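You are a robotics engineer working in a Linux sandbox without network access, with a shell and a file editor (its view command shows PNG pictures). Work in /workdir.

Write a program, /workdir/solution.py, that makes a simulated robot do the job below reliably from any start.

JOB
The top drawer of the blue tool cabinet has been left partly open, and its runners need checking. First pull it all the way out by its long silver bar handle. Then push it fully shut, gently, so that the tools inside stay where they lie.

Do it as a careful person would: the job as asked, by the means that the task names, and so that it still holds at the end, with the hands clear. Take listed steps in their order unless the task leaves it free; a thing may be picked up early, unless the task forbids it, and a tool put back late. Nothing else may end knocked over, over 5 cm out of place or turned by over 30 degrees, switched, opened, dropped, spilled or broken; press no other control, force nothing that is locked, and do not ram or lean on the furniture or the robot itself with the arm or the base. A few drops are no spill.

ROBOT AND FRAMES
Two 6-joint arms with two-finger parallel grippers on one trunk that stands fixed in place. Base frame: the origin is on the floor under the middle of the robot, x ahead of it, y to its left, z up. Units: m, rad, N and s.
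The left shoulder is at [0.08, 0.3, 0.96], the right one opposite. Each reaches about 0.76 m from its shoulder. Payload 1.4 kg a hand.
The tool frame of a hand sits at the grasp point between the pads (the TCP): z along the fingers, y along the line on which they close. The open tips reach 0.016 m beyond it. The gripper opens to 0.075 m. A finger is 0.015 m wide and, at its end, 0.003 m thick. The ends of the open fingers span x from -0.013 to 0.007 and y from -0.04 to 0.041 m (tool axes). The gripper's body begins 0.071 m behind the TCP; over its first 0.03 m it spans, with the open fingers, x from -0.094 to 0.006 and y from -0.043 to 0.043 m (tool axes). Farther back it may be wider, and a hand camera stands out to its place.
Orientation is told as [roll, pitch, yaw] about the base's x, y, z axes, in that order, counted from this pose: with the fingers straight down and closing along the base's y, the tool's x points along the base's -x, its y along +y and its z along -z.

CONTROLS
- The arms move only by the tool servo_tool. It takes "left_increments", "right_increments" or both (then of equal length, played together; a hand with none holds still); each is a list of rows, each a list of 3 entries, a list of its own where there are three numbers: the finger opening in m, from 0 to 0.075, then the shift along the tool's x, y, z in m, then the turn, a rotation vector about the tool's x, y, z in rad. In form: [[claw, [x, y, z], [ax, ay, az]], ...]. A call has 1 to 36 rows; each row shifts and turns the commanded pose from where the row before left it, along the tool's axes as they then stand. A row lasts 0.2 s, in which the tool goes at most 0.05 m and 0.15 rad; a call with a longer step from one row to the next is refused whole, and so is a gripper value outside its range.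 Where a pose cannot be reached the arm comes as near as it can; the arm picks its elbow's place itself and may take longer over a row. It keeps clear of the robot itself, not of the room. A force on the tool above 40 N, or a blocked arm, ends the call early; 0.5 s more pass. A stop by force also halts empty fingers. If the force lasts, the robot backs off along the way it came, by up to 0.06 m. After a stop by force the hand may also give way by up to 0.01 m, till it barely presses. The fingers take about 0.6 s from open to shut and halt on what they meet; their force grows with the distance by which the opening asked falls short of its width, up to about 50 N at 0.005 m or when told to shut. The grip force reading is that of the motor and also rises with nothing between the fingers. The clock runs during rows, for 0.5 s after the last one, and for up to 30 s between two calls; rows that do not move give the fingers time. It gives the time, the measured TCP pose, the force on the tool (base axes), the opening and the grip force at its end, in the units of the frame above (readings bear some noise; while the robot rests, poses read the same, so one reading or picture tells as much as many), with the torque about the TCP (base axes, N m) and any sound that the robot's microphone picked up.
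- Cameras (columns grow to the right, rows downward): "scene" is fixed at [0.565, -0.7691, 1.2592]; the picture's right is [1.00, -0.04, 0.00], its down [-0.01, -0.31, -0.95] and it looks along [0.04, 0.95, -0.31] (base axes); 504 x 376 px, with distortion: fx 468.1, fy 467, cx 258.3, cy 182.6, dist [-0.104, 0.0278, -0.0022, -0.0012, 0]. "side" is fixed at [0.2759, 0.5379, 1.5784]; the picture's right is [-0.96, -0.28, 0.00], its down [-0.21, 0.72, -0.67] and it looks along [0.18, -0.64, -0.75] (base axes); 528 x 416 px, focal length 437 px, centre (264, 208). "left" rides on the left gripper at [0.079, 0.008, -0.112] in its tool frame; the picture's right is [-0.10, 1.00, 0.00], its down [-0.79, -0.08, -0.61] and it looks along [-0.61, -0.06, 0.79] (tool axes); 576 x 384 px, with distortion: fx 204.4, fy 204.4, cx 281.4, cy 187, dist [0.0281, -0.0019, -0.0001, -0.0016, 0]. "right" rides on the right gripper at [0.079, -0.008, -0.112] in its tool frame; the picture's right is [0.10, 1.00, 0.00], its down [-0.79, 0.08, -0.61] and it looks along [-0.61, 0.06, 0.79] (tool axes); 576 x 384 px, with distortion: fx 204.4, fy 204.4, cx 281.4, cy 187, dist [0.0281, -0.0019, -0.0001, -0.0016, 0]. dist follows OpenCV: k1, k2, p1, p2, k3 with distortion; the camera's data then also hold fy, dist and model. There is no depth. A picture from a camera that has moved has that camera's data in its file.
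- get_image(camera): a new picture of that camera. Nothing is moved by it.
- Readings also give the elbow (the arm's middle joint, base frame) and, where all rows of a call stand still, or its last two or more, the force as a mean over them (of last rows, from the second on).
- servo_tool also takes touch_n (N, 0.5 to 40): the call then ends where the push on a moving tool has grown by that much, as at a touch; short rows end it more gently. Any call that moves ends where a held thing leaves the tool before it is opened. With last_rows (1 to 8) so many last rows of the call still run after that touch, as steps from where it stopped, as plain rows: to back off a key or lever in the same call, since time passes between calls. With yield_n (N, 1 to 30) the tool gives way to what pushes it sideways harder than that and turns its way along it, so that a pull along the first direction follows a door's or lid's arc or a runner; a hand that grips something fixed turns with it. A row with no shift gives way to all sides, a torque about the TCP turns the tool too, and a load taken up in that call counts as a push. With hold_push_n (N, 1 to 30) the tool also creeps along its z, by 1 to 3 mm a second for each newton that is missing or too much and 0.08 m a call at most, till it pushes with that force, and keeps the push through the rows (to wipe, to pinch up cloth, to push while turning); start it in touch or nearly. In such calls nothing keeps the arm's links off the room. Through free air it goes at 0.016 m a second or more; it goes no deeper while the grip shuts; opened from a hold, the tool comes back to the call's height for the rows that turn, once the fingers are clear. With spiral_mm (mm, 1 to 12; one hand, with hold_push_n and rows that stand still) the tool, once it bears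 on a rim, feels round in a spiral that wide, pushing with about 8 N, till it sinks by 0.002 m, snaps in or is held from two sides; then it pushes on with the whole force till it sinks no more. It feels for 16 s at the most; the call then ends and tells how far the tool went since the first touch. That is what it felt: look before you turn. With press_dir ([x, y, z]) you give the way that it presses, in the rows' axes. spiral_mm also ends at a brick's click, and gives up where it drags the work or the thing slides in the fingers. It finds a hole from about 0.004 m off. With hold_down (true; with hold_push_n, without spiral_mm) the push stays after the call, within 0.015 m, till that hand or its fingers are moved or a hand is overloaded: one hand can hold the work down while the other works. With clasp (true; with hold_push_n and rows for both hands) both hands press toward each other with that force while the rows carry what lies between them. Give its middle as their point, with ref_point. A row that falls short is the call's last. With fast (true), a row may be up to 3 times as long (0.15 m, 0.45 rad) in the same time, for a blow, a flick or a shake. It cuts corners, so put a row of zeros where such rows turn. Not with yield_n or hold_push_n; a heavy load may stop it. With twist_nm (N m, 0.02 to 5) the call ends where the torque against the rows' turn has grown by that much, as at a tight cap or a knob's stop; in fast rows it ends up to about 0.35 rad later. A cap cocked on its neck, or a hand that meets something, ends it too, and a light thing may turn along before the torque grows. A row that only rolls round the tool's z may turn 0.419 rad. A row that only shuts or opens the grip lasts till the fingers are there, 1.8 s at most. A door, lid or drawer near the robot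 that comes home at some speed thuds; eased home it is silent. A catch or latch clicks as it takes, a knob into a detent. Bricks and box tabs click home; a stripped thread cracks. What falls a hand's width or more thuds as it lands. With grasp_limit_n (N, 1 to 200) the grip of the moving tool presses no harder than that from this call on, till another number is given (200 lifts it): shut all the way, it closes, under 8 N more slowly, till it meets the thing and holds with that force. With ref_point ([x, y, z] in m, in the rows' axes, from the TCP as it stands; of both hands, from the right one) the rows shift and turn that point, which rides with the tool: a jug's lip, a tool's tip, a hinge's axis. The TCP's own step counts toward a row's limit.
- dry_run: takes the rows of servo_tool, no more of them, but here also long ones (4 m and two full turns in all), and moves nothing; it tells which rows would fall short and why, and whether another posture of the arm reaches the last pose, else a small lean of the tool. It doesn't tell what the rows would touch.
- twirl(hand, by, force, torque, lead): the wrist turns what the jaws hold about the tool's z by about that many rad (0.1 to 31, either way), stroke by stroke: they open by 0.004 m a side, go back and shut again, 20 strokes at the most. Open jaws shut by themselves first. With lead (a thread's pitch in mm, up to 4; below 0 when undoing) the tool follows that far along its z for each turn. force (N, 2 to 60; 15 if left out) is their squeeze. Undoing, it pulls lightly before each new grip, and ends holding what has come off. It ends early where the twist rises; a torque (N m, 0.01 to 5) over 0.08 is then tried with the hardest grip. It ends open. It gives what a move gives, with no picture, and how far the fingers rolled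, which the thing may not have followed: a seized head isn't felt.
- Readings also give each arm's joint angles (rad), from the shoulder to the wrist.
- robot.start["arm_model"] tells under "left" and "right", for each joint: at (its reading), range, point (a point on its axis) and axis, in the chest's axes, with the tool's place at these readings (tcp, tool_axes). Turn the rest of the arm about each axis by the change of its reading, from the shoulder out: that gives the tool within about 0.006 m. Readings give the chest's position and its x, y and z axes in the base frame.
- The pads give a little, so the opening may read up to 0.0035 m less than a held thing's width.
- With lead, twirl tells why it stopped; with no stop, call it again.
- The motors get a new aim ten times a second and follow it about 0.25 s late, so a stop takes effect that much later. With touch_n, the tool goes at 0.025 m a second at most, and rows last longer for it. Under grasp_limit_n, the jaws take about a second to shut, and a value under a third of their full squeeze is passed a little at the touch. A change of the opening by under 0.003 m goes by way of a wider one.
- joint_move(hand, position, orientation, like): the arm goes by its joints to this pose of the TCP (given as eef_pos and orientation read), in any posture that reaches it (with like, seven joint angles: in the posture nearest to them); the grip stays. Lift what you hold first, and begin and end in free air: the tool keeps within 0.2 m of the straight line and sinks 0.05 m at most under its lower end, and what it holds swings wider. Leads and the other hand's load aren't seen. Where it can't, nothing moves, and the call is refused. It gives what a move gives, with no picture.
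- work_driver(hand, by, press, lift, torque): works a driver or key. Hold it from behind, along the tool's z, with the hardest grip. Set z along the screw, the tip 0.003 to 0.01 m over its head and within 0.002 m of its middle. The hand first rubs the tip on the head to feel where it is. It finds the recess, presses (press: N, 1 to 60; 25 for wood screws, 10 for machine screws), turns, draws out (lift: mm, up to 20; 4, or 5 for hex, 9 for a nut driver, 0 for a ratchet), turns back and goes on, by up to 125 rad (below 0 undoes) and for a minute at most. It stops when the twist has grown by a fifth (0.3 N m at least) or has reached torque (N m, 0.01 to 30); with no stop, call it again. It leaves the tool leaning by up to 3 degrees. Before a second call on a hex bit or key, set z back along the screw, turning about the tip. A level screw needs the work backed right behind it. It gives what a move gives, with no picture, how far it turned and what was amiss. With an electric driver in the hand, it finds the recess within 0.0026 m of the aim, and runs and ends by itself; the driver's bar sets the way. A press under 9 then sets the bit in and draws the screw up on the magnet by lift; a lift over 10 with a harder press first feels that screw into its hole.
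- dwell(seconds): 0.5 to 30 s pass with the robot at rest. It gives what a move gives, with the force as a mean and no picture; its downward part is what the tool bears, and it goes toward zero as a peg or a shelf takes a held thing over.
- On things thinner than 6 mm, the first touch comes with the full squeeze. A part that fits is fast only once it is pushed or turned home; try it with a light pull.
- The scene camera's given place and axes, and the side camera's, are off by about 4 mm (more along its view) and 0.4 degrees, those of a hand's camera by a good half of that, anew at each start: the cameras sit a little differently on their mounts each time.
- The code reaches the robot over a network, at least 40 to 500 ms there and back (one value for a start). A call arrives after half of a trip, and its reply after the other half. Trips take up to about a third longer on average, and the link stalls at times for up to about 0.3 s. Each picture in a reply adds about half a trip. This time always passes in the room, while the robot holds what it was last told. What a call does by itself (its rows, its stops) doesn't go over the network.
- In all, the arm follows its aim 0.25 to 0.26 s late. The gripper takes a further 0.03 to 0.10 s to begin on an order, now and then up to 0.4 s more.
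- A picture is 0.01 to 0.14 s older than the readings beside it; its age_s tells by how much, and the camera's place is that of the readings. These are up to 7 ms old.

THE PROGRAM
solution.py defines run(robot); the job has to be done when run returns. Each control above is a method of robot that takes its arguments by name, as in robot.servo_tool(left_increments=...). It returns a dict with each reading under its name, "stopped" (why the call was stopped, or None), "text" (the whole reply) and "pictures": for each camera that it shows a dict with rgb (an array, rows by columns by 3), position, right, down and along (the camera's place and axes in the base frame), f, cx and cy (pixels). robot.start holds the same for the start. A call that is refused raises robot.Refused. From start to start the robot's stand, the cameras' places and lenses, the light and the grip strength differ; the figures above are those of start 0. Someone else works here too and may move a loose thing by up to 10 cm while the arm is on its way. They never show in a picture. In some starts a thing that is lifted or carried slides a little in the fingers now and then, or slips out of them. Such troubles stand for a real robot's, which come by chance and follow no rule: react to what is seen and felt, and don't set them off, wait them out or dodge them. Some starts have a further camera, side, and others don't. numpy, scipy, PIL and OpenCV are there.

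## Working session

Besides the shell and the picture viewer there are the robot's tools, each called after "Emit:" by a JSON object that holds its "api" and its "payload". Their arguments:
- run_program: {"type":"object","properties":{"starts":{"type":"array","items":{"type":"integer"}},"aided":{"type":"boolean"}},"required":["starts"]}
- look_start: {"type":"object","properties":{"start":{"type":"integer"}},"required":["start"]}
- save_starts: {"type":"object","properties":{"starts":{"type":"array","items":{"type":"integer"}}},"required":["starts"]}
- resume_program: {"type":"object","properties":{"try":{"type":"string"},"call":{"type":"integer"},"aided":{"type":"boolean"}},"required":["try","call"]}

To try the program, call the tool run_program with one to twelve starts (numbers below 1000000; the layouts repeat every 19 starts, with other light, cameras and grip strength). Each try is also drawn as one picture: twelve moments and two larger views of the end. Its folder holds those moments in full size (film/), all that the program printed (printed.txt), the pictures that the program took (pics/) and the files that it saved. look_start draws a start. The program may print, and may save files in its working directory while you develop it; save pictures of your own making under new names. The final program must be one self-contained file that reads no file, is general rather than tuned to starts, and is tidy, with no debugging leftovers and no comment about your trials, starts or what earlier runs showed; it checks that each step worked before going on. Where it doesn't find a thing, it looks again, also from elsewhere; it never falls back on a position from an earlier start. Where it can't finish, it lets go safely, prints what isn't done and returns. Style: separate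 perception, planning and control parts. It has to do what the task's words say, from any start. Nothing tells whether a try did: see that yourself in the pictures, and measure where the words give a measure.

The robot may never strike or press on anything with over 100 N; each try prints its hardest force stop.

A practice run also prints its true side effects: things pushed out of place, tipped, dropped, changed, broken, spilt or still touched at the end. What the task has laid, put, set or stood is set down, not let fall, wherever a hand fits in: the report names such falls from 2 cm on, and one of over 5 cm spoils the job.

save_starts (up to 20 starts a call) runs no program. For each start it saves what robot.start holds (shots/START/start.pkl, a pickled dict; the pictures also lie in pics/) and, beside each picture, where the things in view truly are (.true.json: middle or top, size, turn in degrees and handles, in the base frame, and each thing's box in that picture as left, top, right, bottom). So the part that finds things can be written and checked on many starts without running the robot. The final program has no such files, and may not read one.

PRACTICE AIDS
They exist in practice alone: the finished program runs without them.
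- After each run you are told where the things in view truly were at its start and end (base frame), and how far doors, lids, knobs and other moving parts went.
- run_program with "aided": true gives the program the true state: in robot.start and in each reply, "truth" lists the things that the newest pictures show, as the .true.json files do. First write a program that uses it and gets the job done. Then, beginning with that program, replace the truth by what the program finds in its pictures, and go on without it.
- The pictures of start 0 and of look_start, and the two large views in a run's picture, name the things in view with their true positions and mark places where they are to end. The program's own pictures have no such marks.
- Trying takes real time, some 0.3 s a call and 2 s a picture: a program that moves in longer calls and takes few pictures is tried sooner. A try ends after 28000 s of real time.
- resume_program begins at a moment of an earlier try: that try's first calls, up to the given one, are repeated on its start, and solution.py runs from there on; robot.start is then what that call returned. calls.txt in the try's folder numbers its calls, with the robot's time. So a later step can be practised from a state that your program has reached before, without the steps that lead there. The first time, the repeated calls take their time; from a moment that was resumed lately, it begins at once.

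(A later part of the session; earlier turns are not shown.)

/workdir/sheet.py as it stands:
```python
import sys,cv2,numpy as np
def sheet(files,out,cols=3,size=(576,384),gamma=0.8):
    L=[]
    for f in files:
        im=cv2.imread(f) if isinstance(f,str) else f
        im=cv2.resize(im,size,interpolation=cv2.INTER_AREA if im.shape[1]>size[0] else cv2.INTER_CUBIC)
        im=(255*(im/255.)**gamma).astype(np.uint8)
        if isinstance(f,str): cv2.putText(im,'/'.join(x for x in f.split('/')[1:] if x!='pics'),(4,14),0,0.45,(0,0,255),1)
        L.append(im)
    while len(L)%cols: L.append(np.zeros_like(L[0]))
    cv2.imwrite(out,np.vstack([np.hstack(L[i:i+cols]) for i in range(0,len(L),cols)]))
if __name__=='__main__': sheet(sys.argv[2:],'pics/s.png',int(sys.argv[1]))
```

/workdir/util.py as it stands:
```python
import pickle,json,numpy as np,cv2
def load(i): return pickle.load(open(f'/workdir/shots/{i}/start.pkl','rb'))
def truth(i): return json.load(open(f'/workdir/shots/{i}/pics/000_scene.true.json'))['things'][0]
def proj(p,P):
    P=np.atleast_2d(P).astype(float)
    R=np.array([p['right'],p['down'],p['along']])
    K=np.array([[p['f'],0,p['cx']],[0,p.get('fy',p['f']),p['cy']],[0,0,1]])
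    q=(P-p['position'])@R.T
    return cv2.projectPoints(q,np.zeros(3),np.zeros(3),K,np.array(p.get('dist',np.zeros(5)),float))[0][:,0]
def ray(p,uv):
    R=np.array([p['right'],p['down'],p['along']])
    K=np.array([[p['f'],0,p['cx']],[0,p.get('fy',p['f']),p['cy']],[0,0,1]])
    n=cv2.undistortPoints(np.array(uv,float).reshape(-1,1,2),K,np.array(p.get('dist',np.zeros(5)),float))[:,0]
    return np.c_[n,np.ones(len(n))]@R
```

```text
near t=19.6 p=[0.6516 0.0705 0.9152] F=[-0.1, -0.3, -3.6] w=0.0748 ff=0.0 q=[0.408, 0.848, 0.0, 1.768, -0.883, 1.972, 1.625] stop=None err [ 0.0006  0.0005 -0.0168] [ 0.5  1.6 -0.2] now=[0.08, -0.0, 0.0, 0.0] pics=[]
............................................................................................................................................................................................................................................................................................................................................................................................................................................................................................................................................................................................................................................................................................................................................................................................................................................................................................................................................................................................................................................................................................................................................................................................................................................................................................................................................................................................................................................................................................................................................................

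start 8: the program ran to its end; ended at 23 s after 18 calls; force stops 0; side effects: none; picture: runs/004_start8/film.png
truly, at the start (base frame, m): top tool cabinet drawer middle [0.802, -0.05, 0.852], slid to 0.08 (shut 0.0, open 0.375)
truly, at the end (base frame, m): top tool cabinet drawer middle [0.802, -0.05, 0.852], slid to 0.08 (shut 0.0, open 0.375); hex key set middle [0.819, 0.01, 0.833], turned 175.0 degrees; stubby screwdriver middle [0.809, -0.08, 0.835], turned -175.0 degrees; kitchen scale tare button middle [0.862, 0.065, 0.979], slid to -0.0 (shut 0.0, open 0.002); pliers middle [0.848, 0.138, 0.827], turned -178.0 degrees; nut driver middle [0.869, -0.17, 0.834], turned 178.0 degrees; second tool cabinet drawer middle [0.882, -0.05, 0.726], slid to 0.0 (shut 0.0, open 0.375); kitchen scale middle [0.948, 0.12, 0.969], turned -90.0 degrees; flat screwdriver middle [0.869, -0.26, 0.834], turned -178.0 degrees; third tool cabinet drawer middle [0.882, -0.05, 0.599], slid to 0.0 (shut 0.0, open 0.375); soda crystals tub middle [0.938, -0.25, 1.014], turned -90.0 degrees
truly, parts that move: top tool cabinet drawer slides from 0 (shut) to 375 (open) mm: 80 at the start, 80 to 80 on the way, 80 at the end; kitchen scale tare button slides from 0 (shut) to 2 (open) mm: -0 at the start, -0 to -0 on the way, -0 at the end; second tool cabinet drawer slides from 0 (shut) to 375 (open) mm: 0 at the start, 0 to 0 on the way, 0 at the end; third tool cabinet drawer slides from 0 (shut) to 375 (open) mm: 0 at the start, 0 to 0 on the way, 0 at the end
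w=0.0753 ff=0.0 q=[0.712, 0.522, 0.0, 2.299, -1.082, 2.272, 1.667] stop=None err [ 0.0006  0.0015 -0.0008] [ 0.7  0.3 -0.2] now=[0.08, -0.0] pics=[]
down t=14.9 p=[0.498  0.0189 0.9038] F=[-3.2, 3.6, 4.8] w=0.0753 ff=0.1 q=[0.717, 0.677, 0.0, 2.283, -1.229, 2.285, 1.677] stop=None err [ 0.002  -0.0011  0.0018] [ 0.  -0.1  0.2] now=[0.08, -0.0, 0.0] pics=[]
near t=17.2 p=[0.5548 0.0181 0.907 ] F=[-4.3, 1.5, 2.0] w=0.0753 ff=0.0 q=[0.628, 0.768, 0.0, 2.072, -1.136, 2.203, 1.669] stop=None err [-0.0012 -0.0019  0.005 ] [-1.  -0.9  0.6] now=[0.08, -0.0, 0.0] pics=[]
near t=19.6 p=[0.5996 0.0192 0.9074] F=[-4.3, 3.0, 2.5] w=0.0753 ff=0.0 q=[0.562, 0.831, 0.0, 1.89, -1.005, 2.121, 1.648] stop=None err [-0.0014 -0.0008  0.0004] [ 0.   0.1 -0.4] now=[0.08, -0.0, 0.0, 0.0] pics=[]
near t=22.2 p=[0.6019 0.0214 0.918 ] F=[-1.1, 1.5, -1.7] w=0.0753 ff=0.0 q=[0.555, 0.789, 0.0, 1.885, -0.939, 2.119, 1.648] stop=None err [ 0.0009  0.0014 -0.014 ] [ 0.6  1.1 -0.2] now=[0.08, -0.0, 0.0, 0.0] pics=[]
.........................................................................................................................................................................................................................................................................................................................................................................................................................................................................................................................................................................................................................................................................................................................................................................................................................................................................................................................................................................................................................................................................................................................................................................................................................................................................................................................................................................................................................................................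...................................................................................................

start 12: the program ran to its end; ended at 22 s after 18 calls; force stops 0; side effects: none; picture: runs/004_start12/film.png
truly, at the start (base frame, m): top tool cabinet drawer middle [0.802, -0.1, 0.852], slid to 0.08 (shut 0.0, open 0.375)
truly, at the end (base frame, m): top tool cabinet drawer middle [0.802, -0.1, 0.852], slid to 0.08 (shut 0.0, open 0.375); hex key set middle [0.819, -0.04, 0.833], turned 175.0 degrees; kitchen scale tare button middle [0.862, 0.015, 0.979], slid to -0.0 (shut 0.0, open 0.002); stubby screwdriver middle [0.809, -0.13, 0.835], turned -175.0 degrees; pliers middle [0.848, 0.088, 0.827], turned -178.0 degrees; second tool cabinet drawer middle [0.882, -0.1, 0.726], slid to 0.0 (shut 0.0, open 0.375); kitchen scale middle [0.948, 0.07, 0.969], turned -90.0 degrees; nut driver middle [0.869, -0.22, 0.834], turned 178.0 degrees; third tool cabinet drawer middle [0.882, -0.1, 0.599], slid to 0.0 (shut 0.0, open 0.375); flat screwdriver middle [0.869, -0.31, 0.834], turned -178.0 degrees
truly, parts that move: top tool cabinet drawer slides from 0 (shut) to 375 (open) mm: 80 at the start, 80 to 80 on the way, 80 at the end; kitchen scale tare button slides from 0 (shut) to 2 (open) mm: -0 at the start, -0 to -0 on the way, -0 at the end; second tool cabinet drawer slides from 0 (shut) to 375 (open) mm: 0 at the start, 0 to 0 on the way, 0 at the end; third tool cabinet drawer slides from 0 (shut) to 375 (open) mm: 0 at the start, 0 to 0 on the way, 0 at the end
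0.0749 ff=0.1 q=[0.707, 0.522, 0.0, 2.293, -1.068, 2.271, 1.663] stop=None err [ 0.002   0.0023 -0.0024] [ 1.2  0.7 -0.1] now=[0.08, -0.0, 0.0] pics=[]
down t=14.6 p=[0.4966 0.0204 0.9041] F=[-2.0, 2.1, 3.1] w=0.0749 ff=0.1 q=[0.716, 0.674, 0.0, 2.292, -1.237, 2.281, 1.676] stop=None err [0.0006 0.0004 0.0021] [-0.1 -0.1  0. ] now=[0.08, -0.0, 0.0] pics=[]
near t=16.7 p=[0.5544 0.0153 0.909 ] F=[-4.1, 2.2, 3.2] w=0.0749 ff=0.1 q=[0.634, 0.768, 0.0, 2.068, -1.138, 2.203, 1.665] stop=None err [-0.0016 -0.0047  0.007 ] [-1.1 -1.2  0.3] now=[0.08, -0.0, 0.0] pics=[]
near t=19.0 p=[0.6016 0.0216 0.9052] F=[-5.5, 2.0, 2.7] w=0.0749 ff=0.0 q=[0.557, 0.84, 0.0, 1.887, -1.011, 2.124, 1.653] stop=None err [ 0.0006  0.0016 -0.0018] [-0.3  0.1  0.1] now=[0.08, -0.0, 0.0, 0.0] pics=[]
near t=21.4 p=[0.6018 0.0203 0.9151] F=[-0.4, 0.4, -1.1] w=0.0749 ff=0.0 q=[0.559, 0.796, 0.0, 1.881, -0.932, 2.121, 1.644] stop=None err [ 0.0008  0.0003 -0.0169] [ 1.   1.5 -0.3] now=[0.08, -0.0, 0.0, 0.0] pics=[]
.........................................................................................................................................................................................................................................................................................................................................................................................................................................................................................................................................................................................................................................................................................................................................................................................................................................................................................................................................................................................................................................................................................................................................................................................................................................................................................................................................................................................................................................................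...................................................................................................

start 13: the program ran to its end; ended at 16 s after 18 calls; force stops 0; side effects: none; picture: runs/004_start13/film.png
truly, at the start (base frame, m): top tool cabinet drawer middle [0.852, -0.05, 0.852], slid to 0.08 (shut 0.0, open 0.375)
truly, at the end (base frame, m): top tool cabinet drawer middle [0.852, -0.05, 0.852], slid to 0.08 (shut 0.0, open 0.375); hex key set middle [0.869, 0.01, 0.833], turned 175.0 degrees; stubby screwdriver middle [0.859, -0.08, 0.835], turned -175.0 degrees; kitchen scale tare button middle [0.912, 0.065, 0.979], slid to -0.0 (shut 0.0, open 0.002); pliers middle [0.898, 0.138, 0.827], turned -178.0 degrees; second tool cabinet drawer middle [0.932, -0.05, 0.726], slid to 0.0 (shut 0.0, open 0.375); kitchen scale middle [0.998, 0.12, 0.969], turned -90.0 degrees; nut driver middle [0.919, -0.17, 0.834], turned 178.0 degrees; third tool cabinet drawer middle [0.932, -0.05, 0.599], slid to 0.0 (shut 0.0, open 0.375); flat screwdriver middle [0.919, -0.26, 0.834], turned -178.0 degrees
truly, parts that move: top tool cabinet drawer slides from 0 (shut) to 375 (open) mm: 80 at the start, 80 to 80 on the way, 80 at the end; kitchen scale tare button slides from 0 (shut) to 2 (open) mm: -0 at the start, -0 to -0 on the way, -0 at the end; second tool cabinet drawer slides from 0 (shut) to 375 (open) mm: 0 at the start, 0 to 0 on the way, 0 at the end; third tool cabinet drawer slides from 0 (shut) to 375 (open) mm: 0 at the start, 0 to 0 on the way, 0 at the end
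w=0.0744 ff=0.0 q=[0.522, 0.545, 0.0, 2.246, -1.072, 2.089, 1.635] stop=None err [0.0002 0.0015 0.0018] [0.5 0.3 0. ] now=[0.08, -0.0, 0.0] pics=[]
down t=11.4 p=[0.5464 0.0694 0.9022] F=[-2.8, 1.7, 4.6] w=0.0744 ff=0.1 q=[0.525, 0.705, 0.0, 2.238, -1.232, 2.093, 1.637] stop=None err [ 0.0004 -0.0006  0.0002] [ 0.2 -0.   0. ] now=[0.08, -0.0, 0.0] pics=[]
near t=13.1 p=[0.6045 0.0679 0.9077] F=[-0.7, 0.7, 0.5] w=0.0744 ff=0.0 q=[0.461, 0.801, 0.0, 1.991, -1.101, 2.028, 1.635] stop=None err [-0.0015 -0.0021  0.0057] [-0.6 -0.8  0. ] now=[0.08, -0.0, 0.0, 0.0] pics=[]
near t=14.8 p=[0.6526 0.0687 0.9056] F=[-6.0, 1.4, 2.7] w=0.0744 ff=0.1 q=[0.414, 0.899, 0.0, 1.761, -0.956, 1.981, 1.628] stop=None err [ 0.0016 -0.0013 -0.0014] [-0.3 -0.1  0.1] now=[0.08, -0.0, 0.0, 0.0] pics=[]
near t=16.2 p=[0.6528 0.0686 0.92  ] F=[6.8, -3.7, -4.4] w=0.0744 ff=0.0 q=[0.414, 0.85, 0.0, 1.761, -0.894, 1.981, 1.62] stop=None err [ 0.0018 -0.0014 -0.012 ] [0.5 0.7 0. ] now=[0.08, -0.0, 0.0, 0.0] pics=[]
.........................................................................................................................................................................................................................................................................................................................................................................................................................................................................................................................................................................................................................................................................................................................................................................................................................................................................................................................................................................................................................................................................................................................................................................................................................................................................................................................................................................................................................................................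...................................................................................................

start 15: the program ran to its end; ended at 25 s after 18 calls; force stops 0; side effects: none; picture: runs/004_start15/film.png
truly, at the start (base frame, m): top tool cabinet drawer middle [0.852, -0.05, 0.852], slid to 0.08 (shut 0.0, open 0.375)
truly, at the end (base frame, m): top tool cabinet drawer middle [0.852, -0.05, 0.852], slid to 0.08 (shut 0.0, open 0.375); hex key set middle [0.869, 0.01, 0.833], turned 175.0 degrees; kitchen scale tare button middle [0.912, 0.065, 0.979], slid to -0.0 (shut 0.0, open 0.002); stubby screwdriver middle [0.859, -0.08, 0.835], turned -175.0 degrees; pliers middle [0.898, 0.138, 0.827], turned -178.0 degrees; kitchen scale middle [0.998, 0.12, 0.969], turned -90.0 degrees; nut driver middle [0.919, -0.17, 0.834], turned 178.0 degrees; second tool cabinet drawer middle [0.932, -0.05, 0.726], slid to 0.0 (shut 0.0, open 0.375)
truly, parts that move: top tool cabinet drawer slides from 0 (shut) to 375 (open) mm: 80 at the start, 80 to 80 on the way, 80 at the end; kitchen scale tare button slides from 0 (shut) to 2 (open) mm: -0 at the start, -0 to -0 on the way, -0 at the end; second tool cabinet drawer slides from 0 (shut) to 375 (open) mm: 0 at the start, 0 to 0 on the way, 0 at the end
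.7, 2.8, 2.9] w=0.0752 ff=0.1 q=[0.522, 0.56, 0.0, 2.239, -1.077, 2.086, 1.641] stop=None err [ 0.0015  0.0002 -0.0022] [ 0.3  0.5 -0.1] now=[0.08, -0.0] pics=[]
down t=15.8 p=[0.5471 0.0699 0.9047] F=[-0.7, 1.3, 1.6] w=0.0752 ff=0.0 q=[0.525, 0.698, 0.0, 2.236, -1.227, 2.094, 1.641] stop=None err [ 0.0011 -0.0001  0.0027] [ 0.  -0.2  0.2] now=[0.08, -0.0] pics=[]
near t=18.2 p=[0.6043 0.0692 0.9058] F=[-4.0, 1.0, 1.6] w=0.0752 ff=0.0 q=[0.459, 0.803, 0.0, 1.995, -1.101, 2.03, 1.639] stop=None err [-0.0017 -0.0008  0.0038] [-0.7 -0.6  0.2] now=[0.08, -0.0, 0.0] pics=[]
near t=20.9 p=[0.6515 0.0681 0.9066] F=[-2.0, -0.7, -0.5] w=0.0752 ff=0.1 q=[0.415, 0.897, 0.0, 1.766, -0.969, 1.983, 1.625] stop=None err [ 0.0005 -0.0019 -0.0004] [-0.2 -0.5  0. ] now=[0.08, -0.0, 0.0] pics=[]
near t=23.8 p=[0.6516 0.0693 0.9219] F=[-0.2, 0.4, -2.4] w=0.0752 ff=0.0 q=[0.412, 0.841, 0.0, 1.768, -0.894, 1.977, 1.621] stop=None err [ 0.0006 -0.0007 -0.0101] [ 0.5  0.7 -0.1] now=[0.08, -0.0, 0.0] pics=[]
.........................................................................................................................................................................................................................................................................................................................................................................................................................................................................................................................................................................................................................................................................................................................................................................................................................................................................................................................................................................................................................................................................................................................................................................................................................................................................................................................................................................................................................................................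...................................................................................................

start 17: the program ran to its end; ended at 16 s after 18 calls; force stops 0; side effects: none; picture: runs/004_start17/film.png
truly, at the start (base frame, m): top tool cabinet drawer middle [0.802, -0.05, 0.852], slid to 0.08 (shut 0.0, open 0.375)
truly, at the end (base frame, m): top tool cabinet drawer middle [0.802, -0.05, 0.852], slid to 0.08 (shut 0.0, open 0.375); hex key set middle [0.819, 0.01, 0.833], turned 175.0 degrees; stubby screwdriver middle [0.809, -0.08, 0.835], turned -175.0 degrees; pliers middle [0.848, 0.138, 0.827], turned -178.0 degrees; nut driver middle [0.869, -0.17, 0.834], turned 178.0 degrees; second tool cabinet drawer middle [0.882, -0.05, 0.726], slid to 0.0 (shut 0.0, open 0.375); kitchen scale middle [0.948, 0.12, 0.969], turned -90.0 degrees; flat screwdriver middle [0.869, -0.26, 0.834], turned -178.0 degrees; third tool cabinet drawer middle [0.882, -0.05, 0.599], slid to 0.0 (shut 0.0, open 0.375); soda crystals tub middle [0.938, -0.25, 1.014], turned -90.0 degrees
truly, parts that move: top tool cabinet drawer slides from 0 (shut) to 375 (open) mm: 80 at the start, 80 to 80 on the way, 80 at the end; second tool cabinet drawer slides from 0 (shut) to 375 (open) mm: 0 at the start, 0 to 0 on the way, 0 at the end; third tool cabinet drawer slides from 0 (shut) to 375 (open) mm: 0 at the start, 0 to 0 on the way, 0 at the end
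.0222 0.9415] F=[-3.4, 3.0, 4.3] w=0.0747 ff=0.1 q=[0.714, 0.52, 0.0, 2.299, -1.077, 2.283, 1.669] stop=None err [ 0.0004  0.0022 -0.0005] [0.8 0.4 0.2] now=[0.08, 0.0] pics=[]
down t=11.3 p=[0.4964 0.0188 0.9032] F=[-2.8, 1.5, 3.2] w=0.0747 ff=0.0 q=[0.719, 0.679, 0.0, 2.288, -1.236, 2.285, 1.679] stop=None err [ 0.0004 -0.0012  0.0012] [-0.2 -0.1  0.1] now=[0.08, 0.0] pics=[]
near t=12.8 p=[0.555  0.0184 0.9064] F=[-4.5, 2.4, 2.1] w=0.0747 ff=0.0 q=[0.627, 0.77, 0.0, 2.073, -1.141, 2.196, 1.667] stop=None err [-0.001  -0.0016  0.0044] [-1.1 -0.9  0.3] now=[0.08, 0.0] pics=[]
near t=14.5 p=[0.6018 0.019  0.9077] F=[-3.9, 1.7, 1.4] w=0.0747 ff=0.1 q=[0.56, 0.84, 0.0, 1.881, -1.011, 2.122, 1.649] stop=None err [ 0.0008 -0.001   0.0007] [-0.3 -0.2 -0.2] now=[0.08, 0.0, 0.0] pics=[]
near t=16.0 p=[0.6014 0.0192 0.9196] F=[2.8, -1.8, -2.8] w=0.0747 ff=0.0 q=[0.56, 0.787, 0.0, 1.881, -0.93, 2.124, 1.649] stop=None err [ 0.0004 -0.0008 -0.0124] [ 0.6  1.1 -0.1] now=[0.08, 0.0, 0.0] pics=[]
.........................................................................................................................................................................................................................................................................................................................................................................................................................................................................................................................................................................................................................................................................................................................................................................................................................................................................................................................................................................................................................................................................................................................................................................................................................................................................................................................................................................................................................................................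...................................................................................................

start 18: the program ran to its end; ended at 24 s after 18 calls; force stops 0; side effects: none; picture: runs/004_start18/film.png
truly, at the start (base frame, m): top tool cabinet drawer middle [0.802, -0.05, 0.852], slid to 0.08 (shut 0.0, open 0.375)
truly, at the end (base frame, m): top tool cabinet drawer middle [0.802, -0.05, 0.852], slid to 0.08 (shut 0.0, open 0.375); hex key set middle [0.819, 0.01, 0.833], turned 175.0 degrees; stubby screwdriver middle [0.809, -0.08, 0.835], turned -175.0 degrees; kitchen scale tare button middle [0.862, 0.065, 0.979], slid to -0.0 (shut 0.0, open 0.002); pliers middle [0.848, 0.138, 0.827], turned -178.0 degrees; nut driver middle [0.869, -0.17, 0.834], turned 178.0 degrees; second tool cabinet drawer middle [0.882, -0.05, 0.726], slid to 0.0 (shut 0.0, open 0.375); kitchen scale middle [0.948, 0.12, 0.969], turned -90.0 degrees; flat screwdriver middle [0.869, -0.26, 0.834], turned -178.0 degrees; third tool cabinet drawer middle [0.882, -0.05, 0.599], slid to 0.0 (shut 0.0, open 0.375); soda crystals tub middle [0.938, -0.25, 1.014], turned -90.0 degrees
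truly, parts that move: top tool cabinet drawer slides from 0 (shut) to 375 (open) mm: 80 at the start, 80 to 80 on the way, 80 at the end; kitchen scale tare button slides from 0 (shut) to 2 (open) mm: -0 at the start, -0 to -0 on the way, -0 at the end; second tool cabinet drawer slides from 0 (shut) to 375 (open) mm: 0 at the start, 0 to 0 on the way, 0 at the end; third tool cabinet drawer slides from 0 (shut) to 375 (open) mm: 0 at the start, 0 to 0 on the way, 0 at the end
=0.0747 ff=0.0 q=[0.716, 0.522, 0.0, 2.306, -1.084, 2.283, 1.672] stop=None err [-0.0017  0.0021 -0.0021] [0.7 0.5 0.1] now=[0.08, -0.0, 0.0] pics=[]
down t=15.3 p=[0.4966 0.0187 0.9038] F=[-1.7, 1.4, 3.5] w=0.0747 ff=0.1 q=[0.719, 0.672, 0.0, 2.286, -1.225, 2.285, 1.676] stop=None err [ 0.0006 -0.0013  0.0018] [0.2 0.1 0.1] now=[0.08, -0.0, 0.0] pics=[]
near t=17.7 p=[0.5554 0.0182 0.9068] F=[-4.7, 2.7, 4.4] w=0.0747 ff=0.1 q=[0.623, 0.771, 0.0, 2.073, -1.145, 2.187, 1.669] stop=None err [-0.0006 -0.0018  0.0048] [-1.4 -1.  -0.1] now=[0.08, -0.0, 0.0, 0.0] pics=[]
near t=20.2 p=[0.5996 0.0188 0.9072] F=[-4.4, 2.2, 2.3] w=0.0747 ff=0.1 q=[0.564, 0.836, 0.0, 1.888, -1.016, 2.131, 1.649] stop=None err [-0.0014 -0.0012  0.0002] [-0.2 -0.2  0. ] now=[0.08, -0.0, 0.0, 0.0] pics=[]
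near t=23.1 p=[0.6022 0.0213 0.9155] F=[0.0, -0.7, -2.2] w=0.0747 ff=0.0 q=[0.557, 0.792, 0.0, 1.881, -0.93, 2.124, 1.648] stop=None err [ 0.0012  0.0013 -0.0165] [0.9 1.5 0.1] now=[0.08, -0.0, 0.0, 0.0] pics=[]
............................................................................................................................................................................................................................................................................................................................................................................................................................................................................................................................................................................................................................................................................................................................................................................................................................................................................................................................................................................................................................................................................................................................................................................................................................................................................................................................................................................................................................................................................................................................................................
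```

```bash
cd /workdir; cat > data.py <<'E'
import pickle,glob,re,numpy as np,cv2
from util import *
from sheet import sheet
def logs(pat='runs/004_*'):
    for d in sorted(glob.glob(pat),key=lambda s:(s.split('/')[1][:3],int(re.findall(r'start(\d+)',s)[0]))):
        i=int(re.findall(r'start(\d+)',d)[0])
        yield i,{e['tag']:e for e in pickle.load(open(d+'/log.pkl','rb'))}
E
python3 -c "
from data import *
L=[]
for i,l in logs():
    if i in (1,3,4,7,8,12,15,18):
        L+=[l['survey0']['pics']['left']['rgb'][:,:,::-1],l['survey0']['pics']['right']['rgb'][:,:,::-1],l['l15']['pics']['left']['rgb'][:,:,::-1],l['l045']['pics']['left']['rgb'][:,:,::-1]]
sheet(L,'pics/s.png',4,(384,256),1.0)
"
```

```text
(no output)
```

View /workdir/pics/s.png

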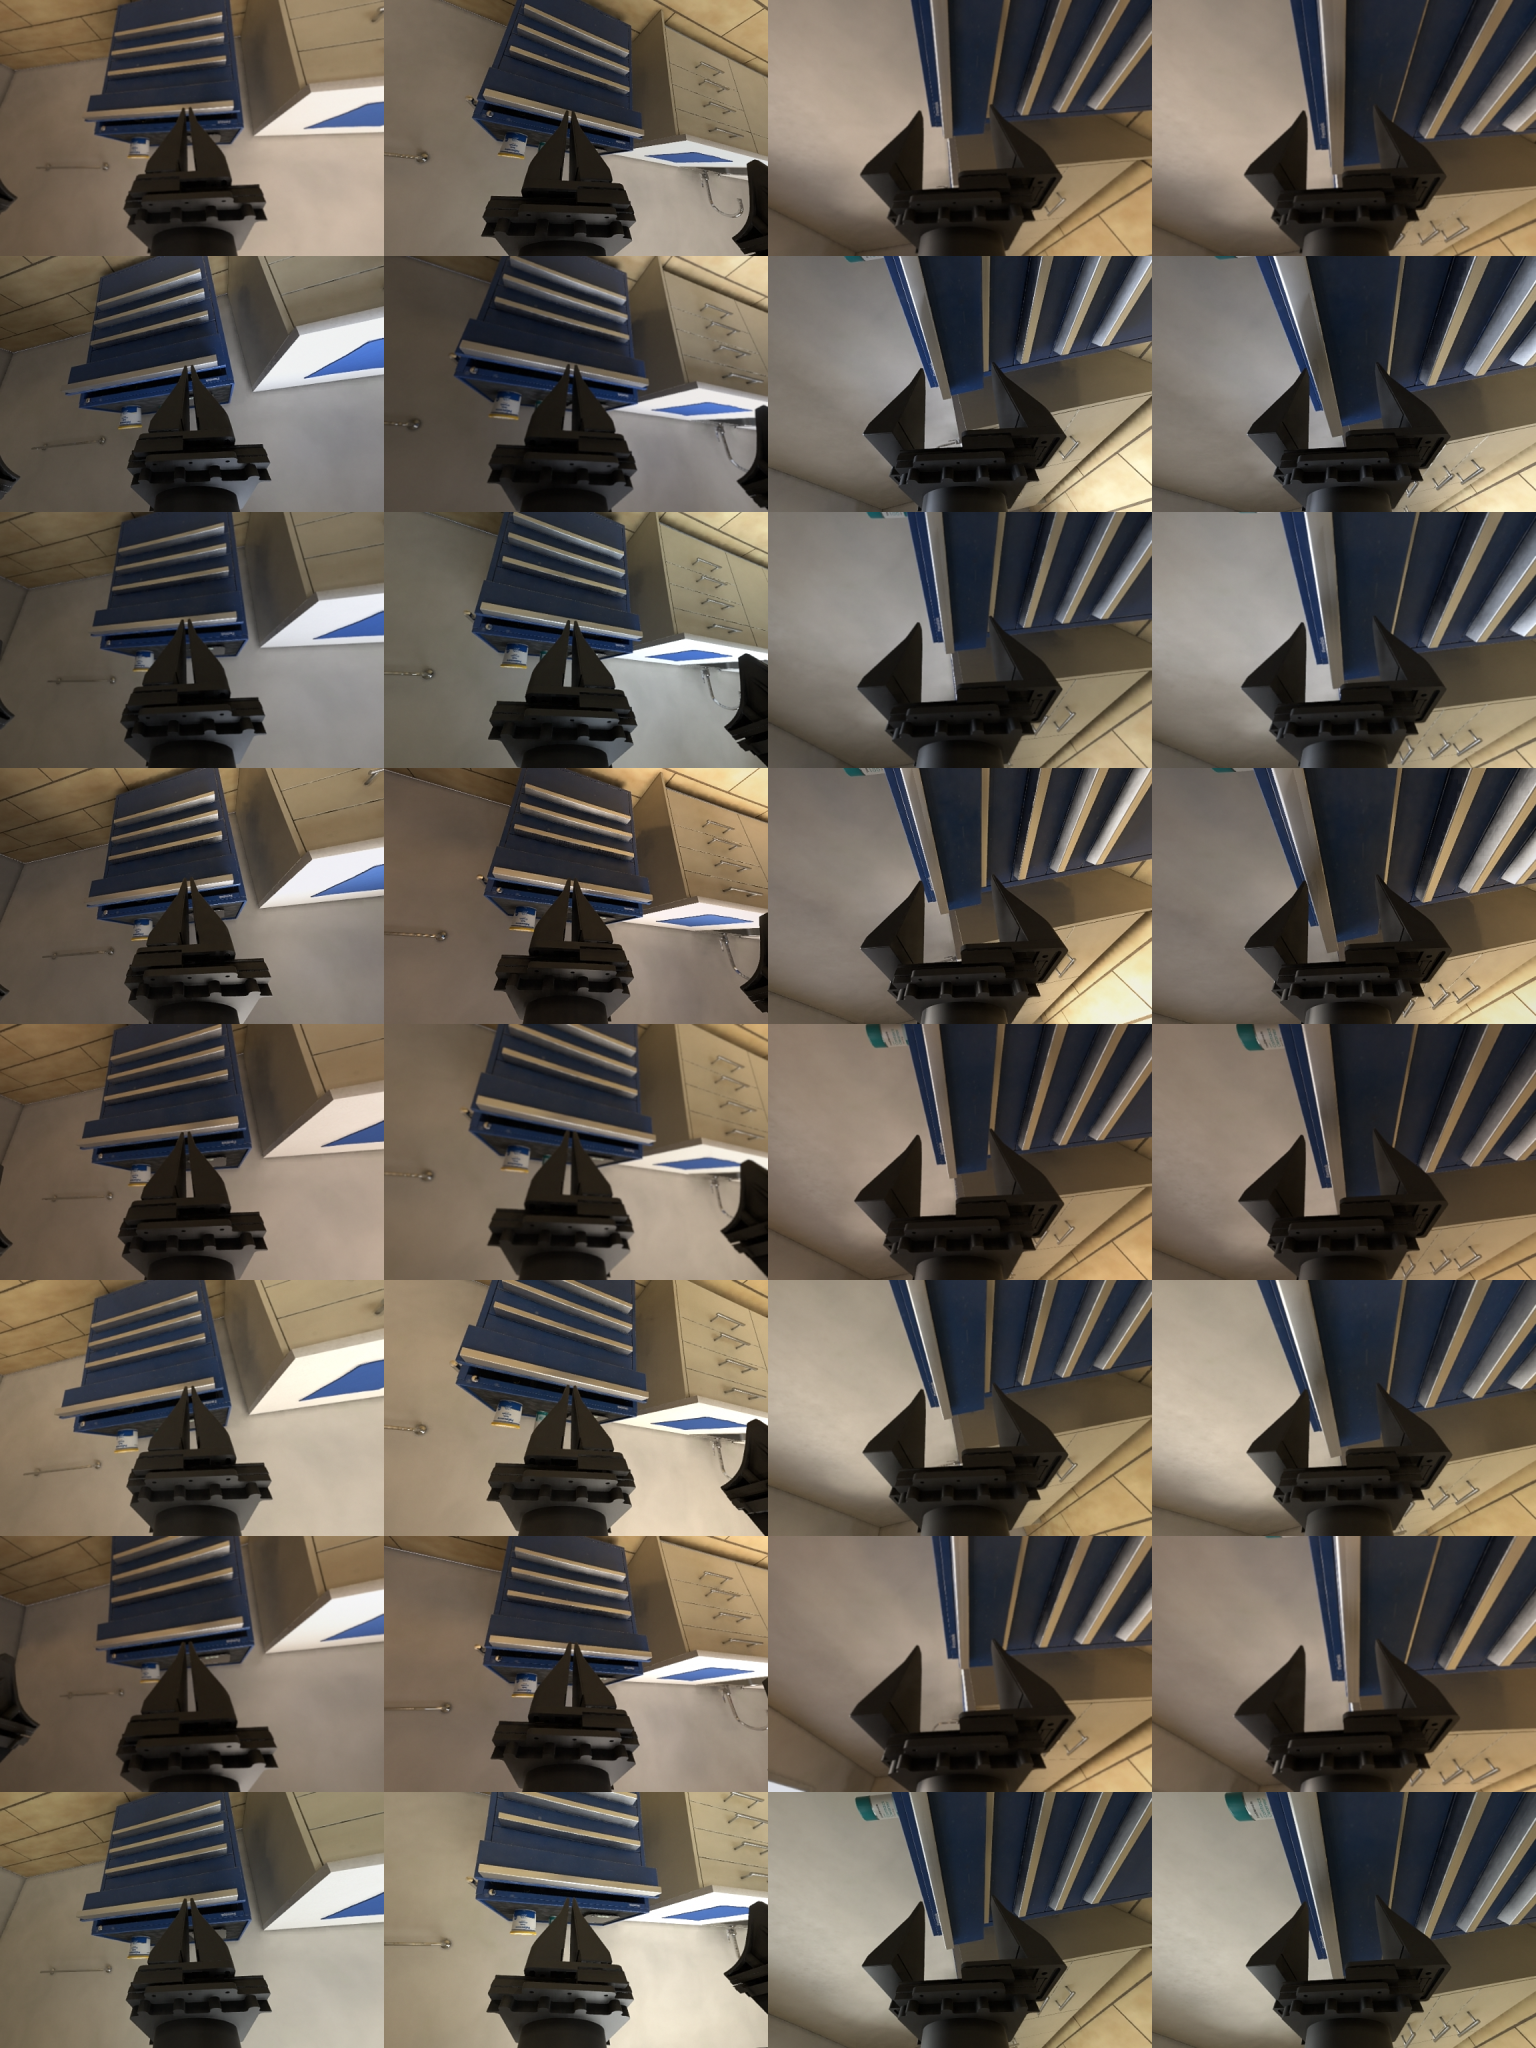

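```bash
cd /workdir; cat > p1.py <<'E'
import numpy as np, cv2
from scipy.spatial.transform import Rotation as Rot
from scipy.optimize import least_squares
def intr(p): return np.array([[p['f'],0,p['cx']],[0,p.get('fy',p['f']),p['cy']],[0,0,1.]]),np.array(p.get('dist',np.zeros(5)),float)
def blueness(rgb):
    im=cv2.GaussianBlur(rgb.astype(np.float32),(0,0),0.7)
    r,g,b=im[...,0],im[...,1],im[...,2]
    return (b-r)/(b+r+20)
def segments(p):
    K,D=intr(p)
    out=[]
    bl=blueness(p['rgb'])
    near=cv2.dilate((cv2.GaussianBlur(bl,(0,0),1.5)>0.15).astype(np.uint8),np.ones((7,7),np.uint8))
    und=lambda a:cv2.undistort(a,K,D)
    img=und(np.clip(255*(p['rgb'][...,0]/255.)**0.6,0,255).astype(np.uint8))
    near=und(near)
    s=cv2.createLineSegmentDetector().detect(img)[0].reshape(-1,2,2).astype(float)
    L=np.linalg.norm(s[:,0]-s[:,1],axis=1)
    t=np.linspace(0.1,0.9,9)[None,:,None]
    q=np.rint(s[:,:1]*(1-t)+s[:,1:]*t).astype(int)
    ok=(L>15)&(near[np.clip(q[...,1],0,near.shape[0]-1),np.clip(q[...,0],0,near.shape[1]-1)].mean(1)>0.7)
    return s[ok],L[ok],img
def frame(p,dbg=False):
    K,D=intr(p)
    s,L,img=segments(p)
    rays=np.concatenate([s,np.ones((len(s),2,1))],2)@np.linalg.inv(K).T
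    rays/=np.linalg.norm(rays,axis=2,keepdims=True)
    n=np.cross(rays[:,0],rays[:,1]);n/=np.linalg.norm(n,axis=1,keepdims=True)
    C=np.array([p['right'],p['down'],p['along']]).T
    n=n@C.T
    g=np.radians(np.arange(-14,14.1,2)); gy=np.radians(np.arange(-30,30.1,2))
    cand=np.stack(np.meshgrid(g,g,gy,indexing='ij'),-1).reshape(-1,3)
    M=Rot.from_rotvec(cand).as_matrix()
    e=np.abs(np.einsum('kij,nj->kni',M[:,1:],n)).min(2)
    sc=(L*np.exp(-0.5*(e/0.03)**2)).sum(1)
    x0=cand[sc.argmax()]
    w=np.minimum(L,120)/30
    def f(x):
        return np.r_[w*np.abs(n@Rot.from_rotvec(x).as_matrix()[1:].T).min(1)/0.01,x/0.3]
    x=least_squares(f,x0,loss='cauchy',f_scale=1.5).x
    if dbg:
        e=np.abs(n@Rot.from_rotvec(x).as_matrix()[1:].T)
        im=cv2.cvtColor(img,cv2.COLOR_GRAY2BGR)
        for a,ee,ww in zip(s,e,w):
            c=(0,0,255) if ee.min()*ww>0.03 else ((0,255,0) if ee.argmin()==0 else (255,255,0))
            cv2.line(im,tuple(int(v) for v in a[0]),tuple(int(v) for v in a[1]),c,1)
        return Rot.from_rotvec(x).as_matrix()@C,x,im
    return Rot.from_rotvec(x).as_matrix()@C,x
def rectify(p,C,a,b):
    K,D=intr(p)
    A,Bb=np.meshgrid(a,b)
    d=np.stack([np.ones_like(A),A,Bb],-1).reshape(-1,3)@C
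    uv=cv2.projectPoints(d,np.zeros(3),np.zeros(3),K,D)[0].reshape(*A.shape,2).astype(np.float32)
    uv[(d[:,2]<0.3*np.linalg.norm(d,axis=1)).reshape(A.shape)]=-10
    return cv2.remap(p['rgb'],uv[...,0],uv[...,1],cv2.INTER_LINEAR)
E
python3 -c "
from data import *
from p1 import *
np.set_printoptions(precision=1,suppress=True,linewidth=200)
L=[]
for i,l in logs():
    o=f'{i:2d} '
    for tag,c in [('survey0','left'),('survey1','left'),('survey0','right'),('survey1','right'),('l15h','left'),('l15','left'),('l09','left'),('l045','left'),('l045h','left')]:
        p=l[tag]['pics'][c]
        C,x,im=frame(p,True);o+=' '.join(f'{v:4.1f}' for v in np.degrees(x))+' | '
        if i in (1,3,8,15) and tag in('survey0','l045'):
            L.append(im)
            L.append(rectify(p,C,np.linspace(1.6,-1.6,576),np.linspace(0.4,-1.7,384))[:,:,::-1])
    print(o)
sheet(L,'pics/s.png',6,(320,240),0.8)
"
```

```text
 1 -4.5 -25.4  3.3 | -3.2 -0.7  5.8 | -4.4 -0.1  3.4 | -4.0  4.4  4.1 | -4.9 -2.2  2.3 | -5.1 -1.2  1.7 | -5.1 -0.5  0.8 | -5.0 -0.9  0.2 | -5.1 -0.3  0.4 | 
 3  2.3  1.3  0.7 |  2.9  0.9  0.4 | -1.1  5.3  4.4 |  6.2 -1.0 25.3 |  2.7  1.9  1.0 |  2.7  2.0  1.2 |  2.4  2.3  1.0 |  2.2  2.2  1.1 |  2.2  2.4  0.9 | 
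 4 -3.1  0.8  1.3 | -2.6 -0.8  2.8 |  0.6  0.4  3.7 |  0.2  0.2  3.5 | -2.4 -1.0 -0.6 | -2.4 -0.3 -0.7 | -2.5  0.1  0.0 | -2.4 -0.3 -1.2 | -2.5 -0.0 -1.2 | 
 5 -1.0 -1.4 -0.9 | -1.2 -1.8 -0.6 | -1.9  1.9  0.6 | -1.9  1.6  0.3 | -0.7 -2.0 -0.8 | -0.7 -2.0 -0.6 | -0.7 -2.0 -0.8 | -0.5 -1.8 -0.7 | -0.5 -2.3 -0.8 | 
 6 -2.6 -0.6  3.9 | -2.7 -1.3  3.9 | -3.1 -3.4  0.4 | -3.8 -2.1  0.1 | -4.7 -0.4  0.6 | -4.6 -1.1  0.8 | -4.7 -1.1  0.5 | -4.6 -1.0  0.6 | -4.6 -0.9  0.7 | 
 7  1.2  2.7  3.2 |  1.2  1.0  1.4 |  0.7 53.9  2.4 | -0.4  0.0  1.9 |  0.8  2.0 -0.1 |  0.6  3.2  0.5 |  0.6  3.1 -0.3 |  0.4  3.3 -0.2 |  0.4  3.2 -0.2 | 
 8 -1.5 -2.3  1.2 | -1.7 -0.6  0.4 |  0.4 -3.2  5.6 |  0.6 -3.6  6.9 | -1.0 -1.5  0.8 | -1.0 -0.6 -0.3 | -0.9 -0.5 -0.7 | -1.0 -1.5 -0.8 | -0.9 -5.7 -0.9 | 
12  2.9  3.2  1.6 |  3.5  2.4  1.6 | -2.7 -2.3  1.4 | -3.0 -1.6  1.4 |  1.8  1.8  2.2 |  1.9  1.6  2.6 |  1.5  2.2  2.0 |  1.3  2.3  2.7 |  1.4  2.2  2.2 | 
13  5.8  2.3 -1.1 |  6.2  1.3 -1.0 |  0.6  0.7 -1.5 |  0.5 -0.0 -1.6 |  5.5  3.3  2.1 |  5.4  3.3  2.0 |  5.0  3.6  1.9 |  5.0  3.7  1.9 |  5.0  3.8  1.8 | 
15 -1.4 -2.0  0.8 | -2.6 -1.2 -0.3 |  3.2 -17.0  0.6 |  3.9  0.4  1.2 | -1.4 -4.5  2.1 | -1.8 -5.0  1.0 | -1.5 -5.4  0.5 | -1.2 -5.4  0.5 | -1.1 -7.5 -0.6 | 
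17  2.3  1.1  3.3 |  1.7 -0.1  0.9 |  0.6 -3.9  0.4 |  0.8 -1.8  1.6 |  0.8  0.1  1.5 |  0.8  0.5  2.0 |  0.4  1.0  3.0 |  0.6 -2.6  1.4 |  0.7 -5.4  1.7 | 
18 -1.5  2.2  0.6 | -1.3  3.0  0.2 |  3.3 -5.4 -2.5 |  2.7 -5.8 -2.3 |  0.2  1.0 -1.5 |  0.3  1.9 -1.3 | -0.0  1.7 -1.9 | -0.2  1.4 -1.7 | -0.2  1.9 -1.8 | 
```

View /workdir/pics/s.png

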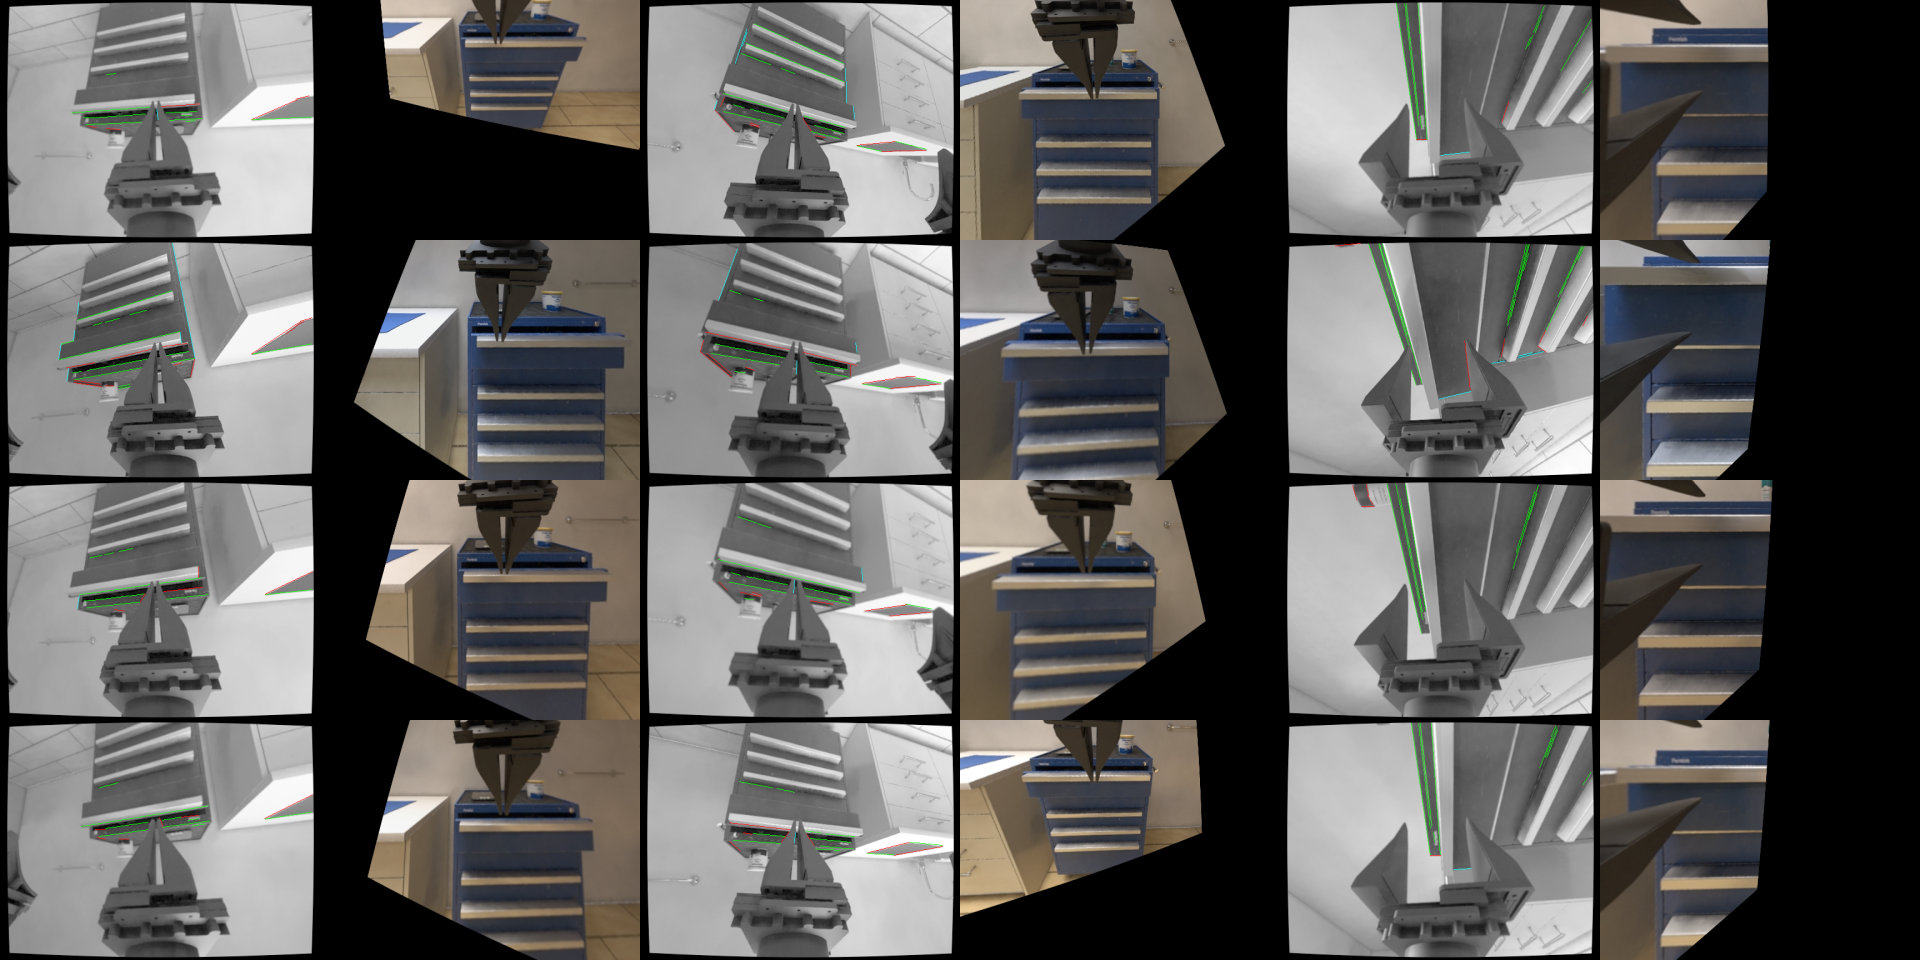

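```bash
cd /workdir; python3 -c "
from data import *
from p1 import *
L=[]
for i,l in logs():
    if i in (1,3,7,8,15,18):
        for tag,c in [('survey0','left'),('survey0','right'),('l15','left'),('l045','left')]:
            p=l[tag]['pics'][c]
            im=cv2.GaussianBlur(p['rgb'].astype(np.float32),(0,0),0.8)
            bl=np.log((im[...,2]+8)/(im[...,0]+8))
            w=np.median(bl[330:,230:330])
            if tag!='l15': print(i,tag,c,'grip',round(w,2),np.median(im[330:,230:330].reshape(-1,3),0).round(),'all',np.median(bl).round(2),np.percentile(bl,[90,97]).round(2))
            L.append(cv2.applyColorMap(np.clip((bl+0.6)/1.8*255,0,255).astype(np.uint8),cv2.COLORMAP_TURBO))
sheet(L,'pics/s.png',4,(384,256),1.0)
"
```

```text
1 survey0 left grip -0.23 [24. 20. 16.] all -0.27 [0.22 0.46]
1 survey0 right grip -0.12 [15. 13. 11.] all -0.23 [0.28 0.51]
1 l045 left grip -0.28 [24. 19. 13.] all -0.2 [0.32 0.53]
3 survey0 left grip -0.09 [16. 15. 14.] all -0.07 [0.37 0.72]
3 survey0 right grip -0.12 [12. 11.  9.] all -0.19 [0.31 0.61]
3 l045 left grip -0.05 [24. 22. 18.] all -0.07 [0.44 0.6 ]
7 survey0 left grip -0.19 [19. 16. 14.] all -0.22 [0.15 0.44]
7 survey0 right grip -0.28 [22. 18. 13.] all -0.29 [0.04 0.31]
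7 l045 left grip -0.16 [24. 20. 15.] all -0.14 [0.27 0.44]
8 survey0 left grip -0.27 [21. 17. 13.] all -0.29 [0.17 0.41]
8 survey0 right grip -0.27 [24. 20. 15.] all -0.29 [0.18 0.42]
8 l045 left grip -0.31 [22. 17. 11.] all -0.22 [0.26 0.45]
15 survey0 left grip -0.25 [15. 11.  8.] all -0.27 [0.15 0.36]
15 survey0 right grip -0.27 [24. 20. 15.] all -0.29 [0.13 0.34]
15 l045 left grip -0.29 [21. 17. 11.] all -0.22 [0.18 0.37]
18 survey0 left grip -0.16 [27. 25. 21.] all -0.18 [0.3  0.57]
18 survey0 right grip -0.18 [34. 31. 25.] all -0.21 [0.34 0.57]
18 l045 left grip -0.2 [26. 23. 17.] all -0.11 [0.42 0.6 ]
```

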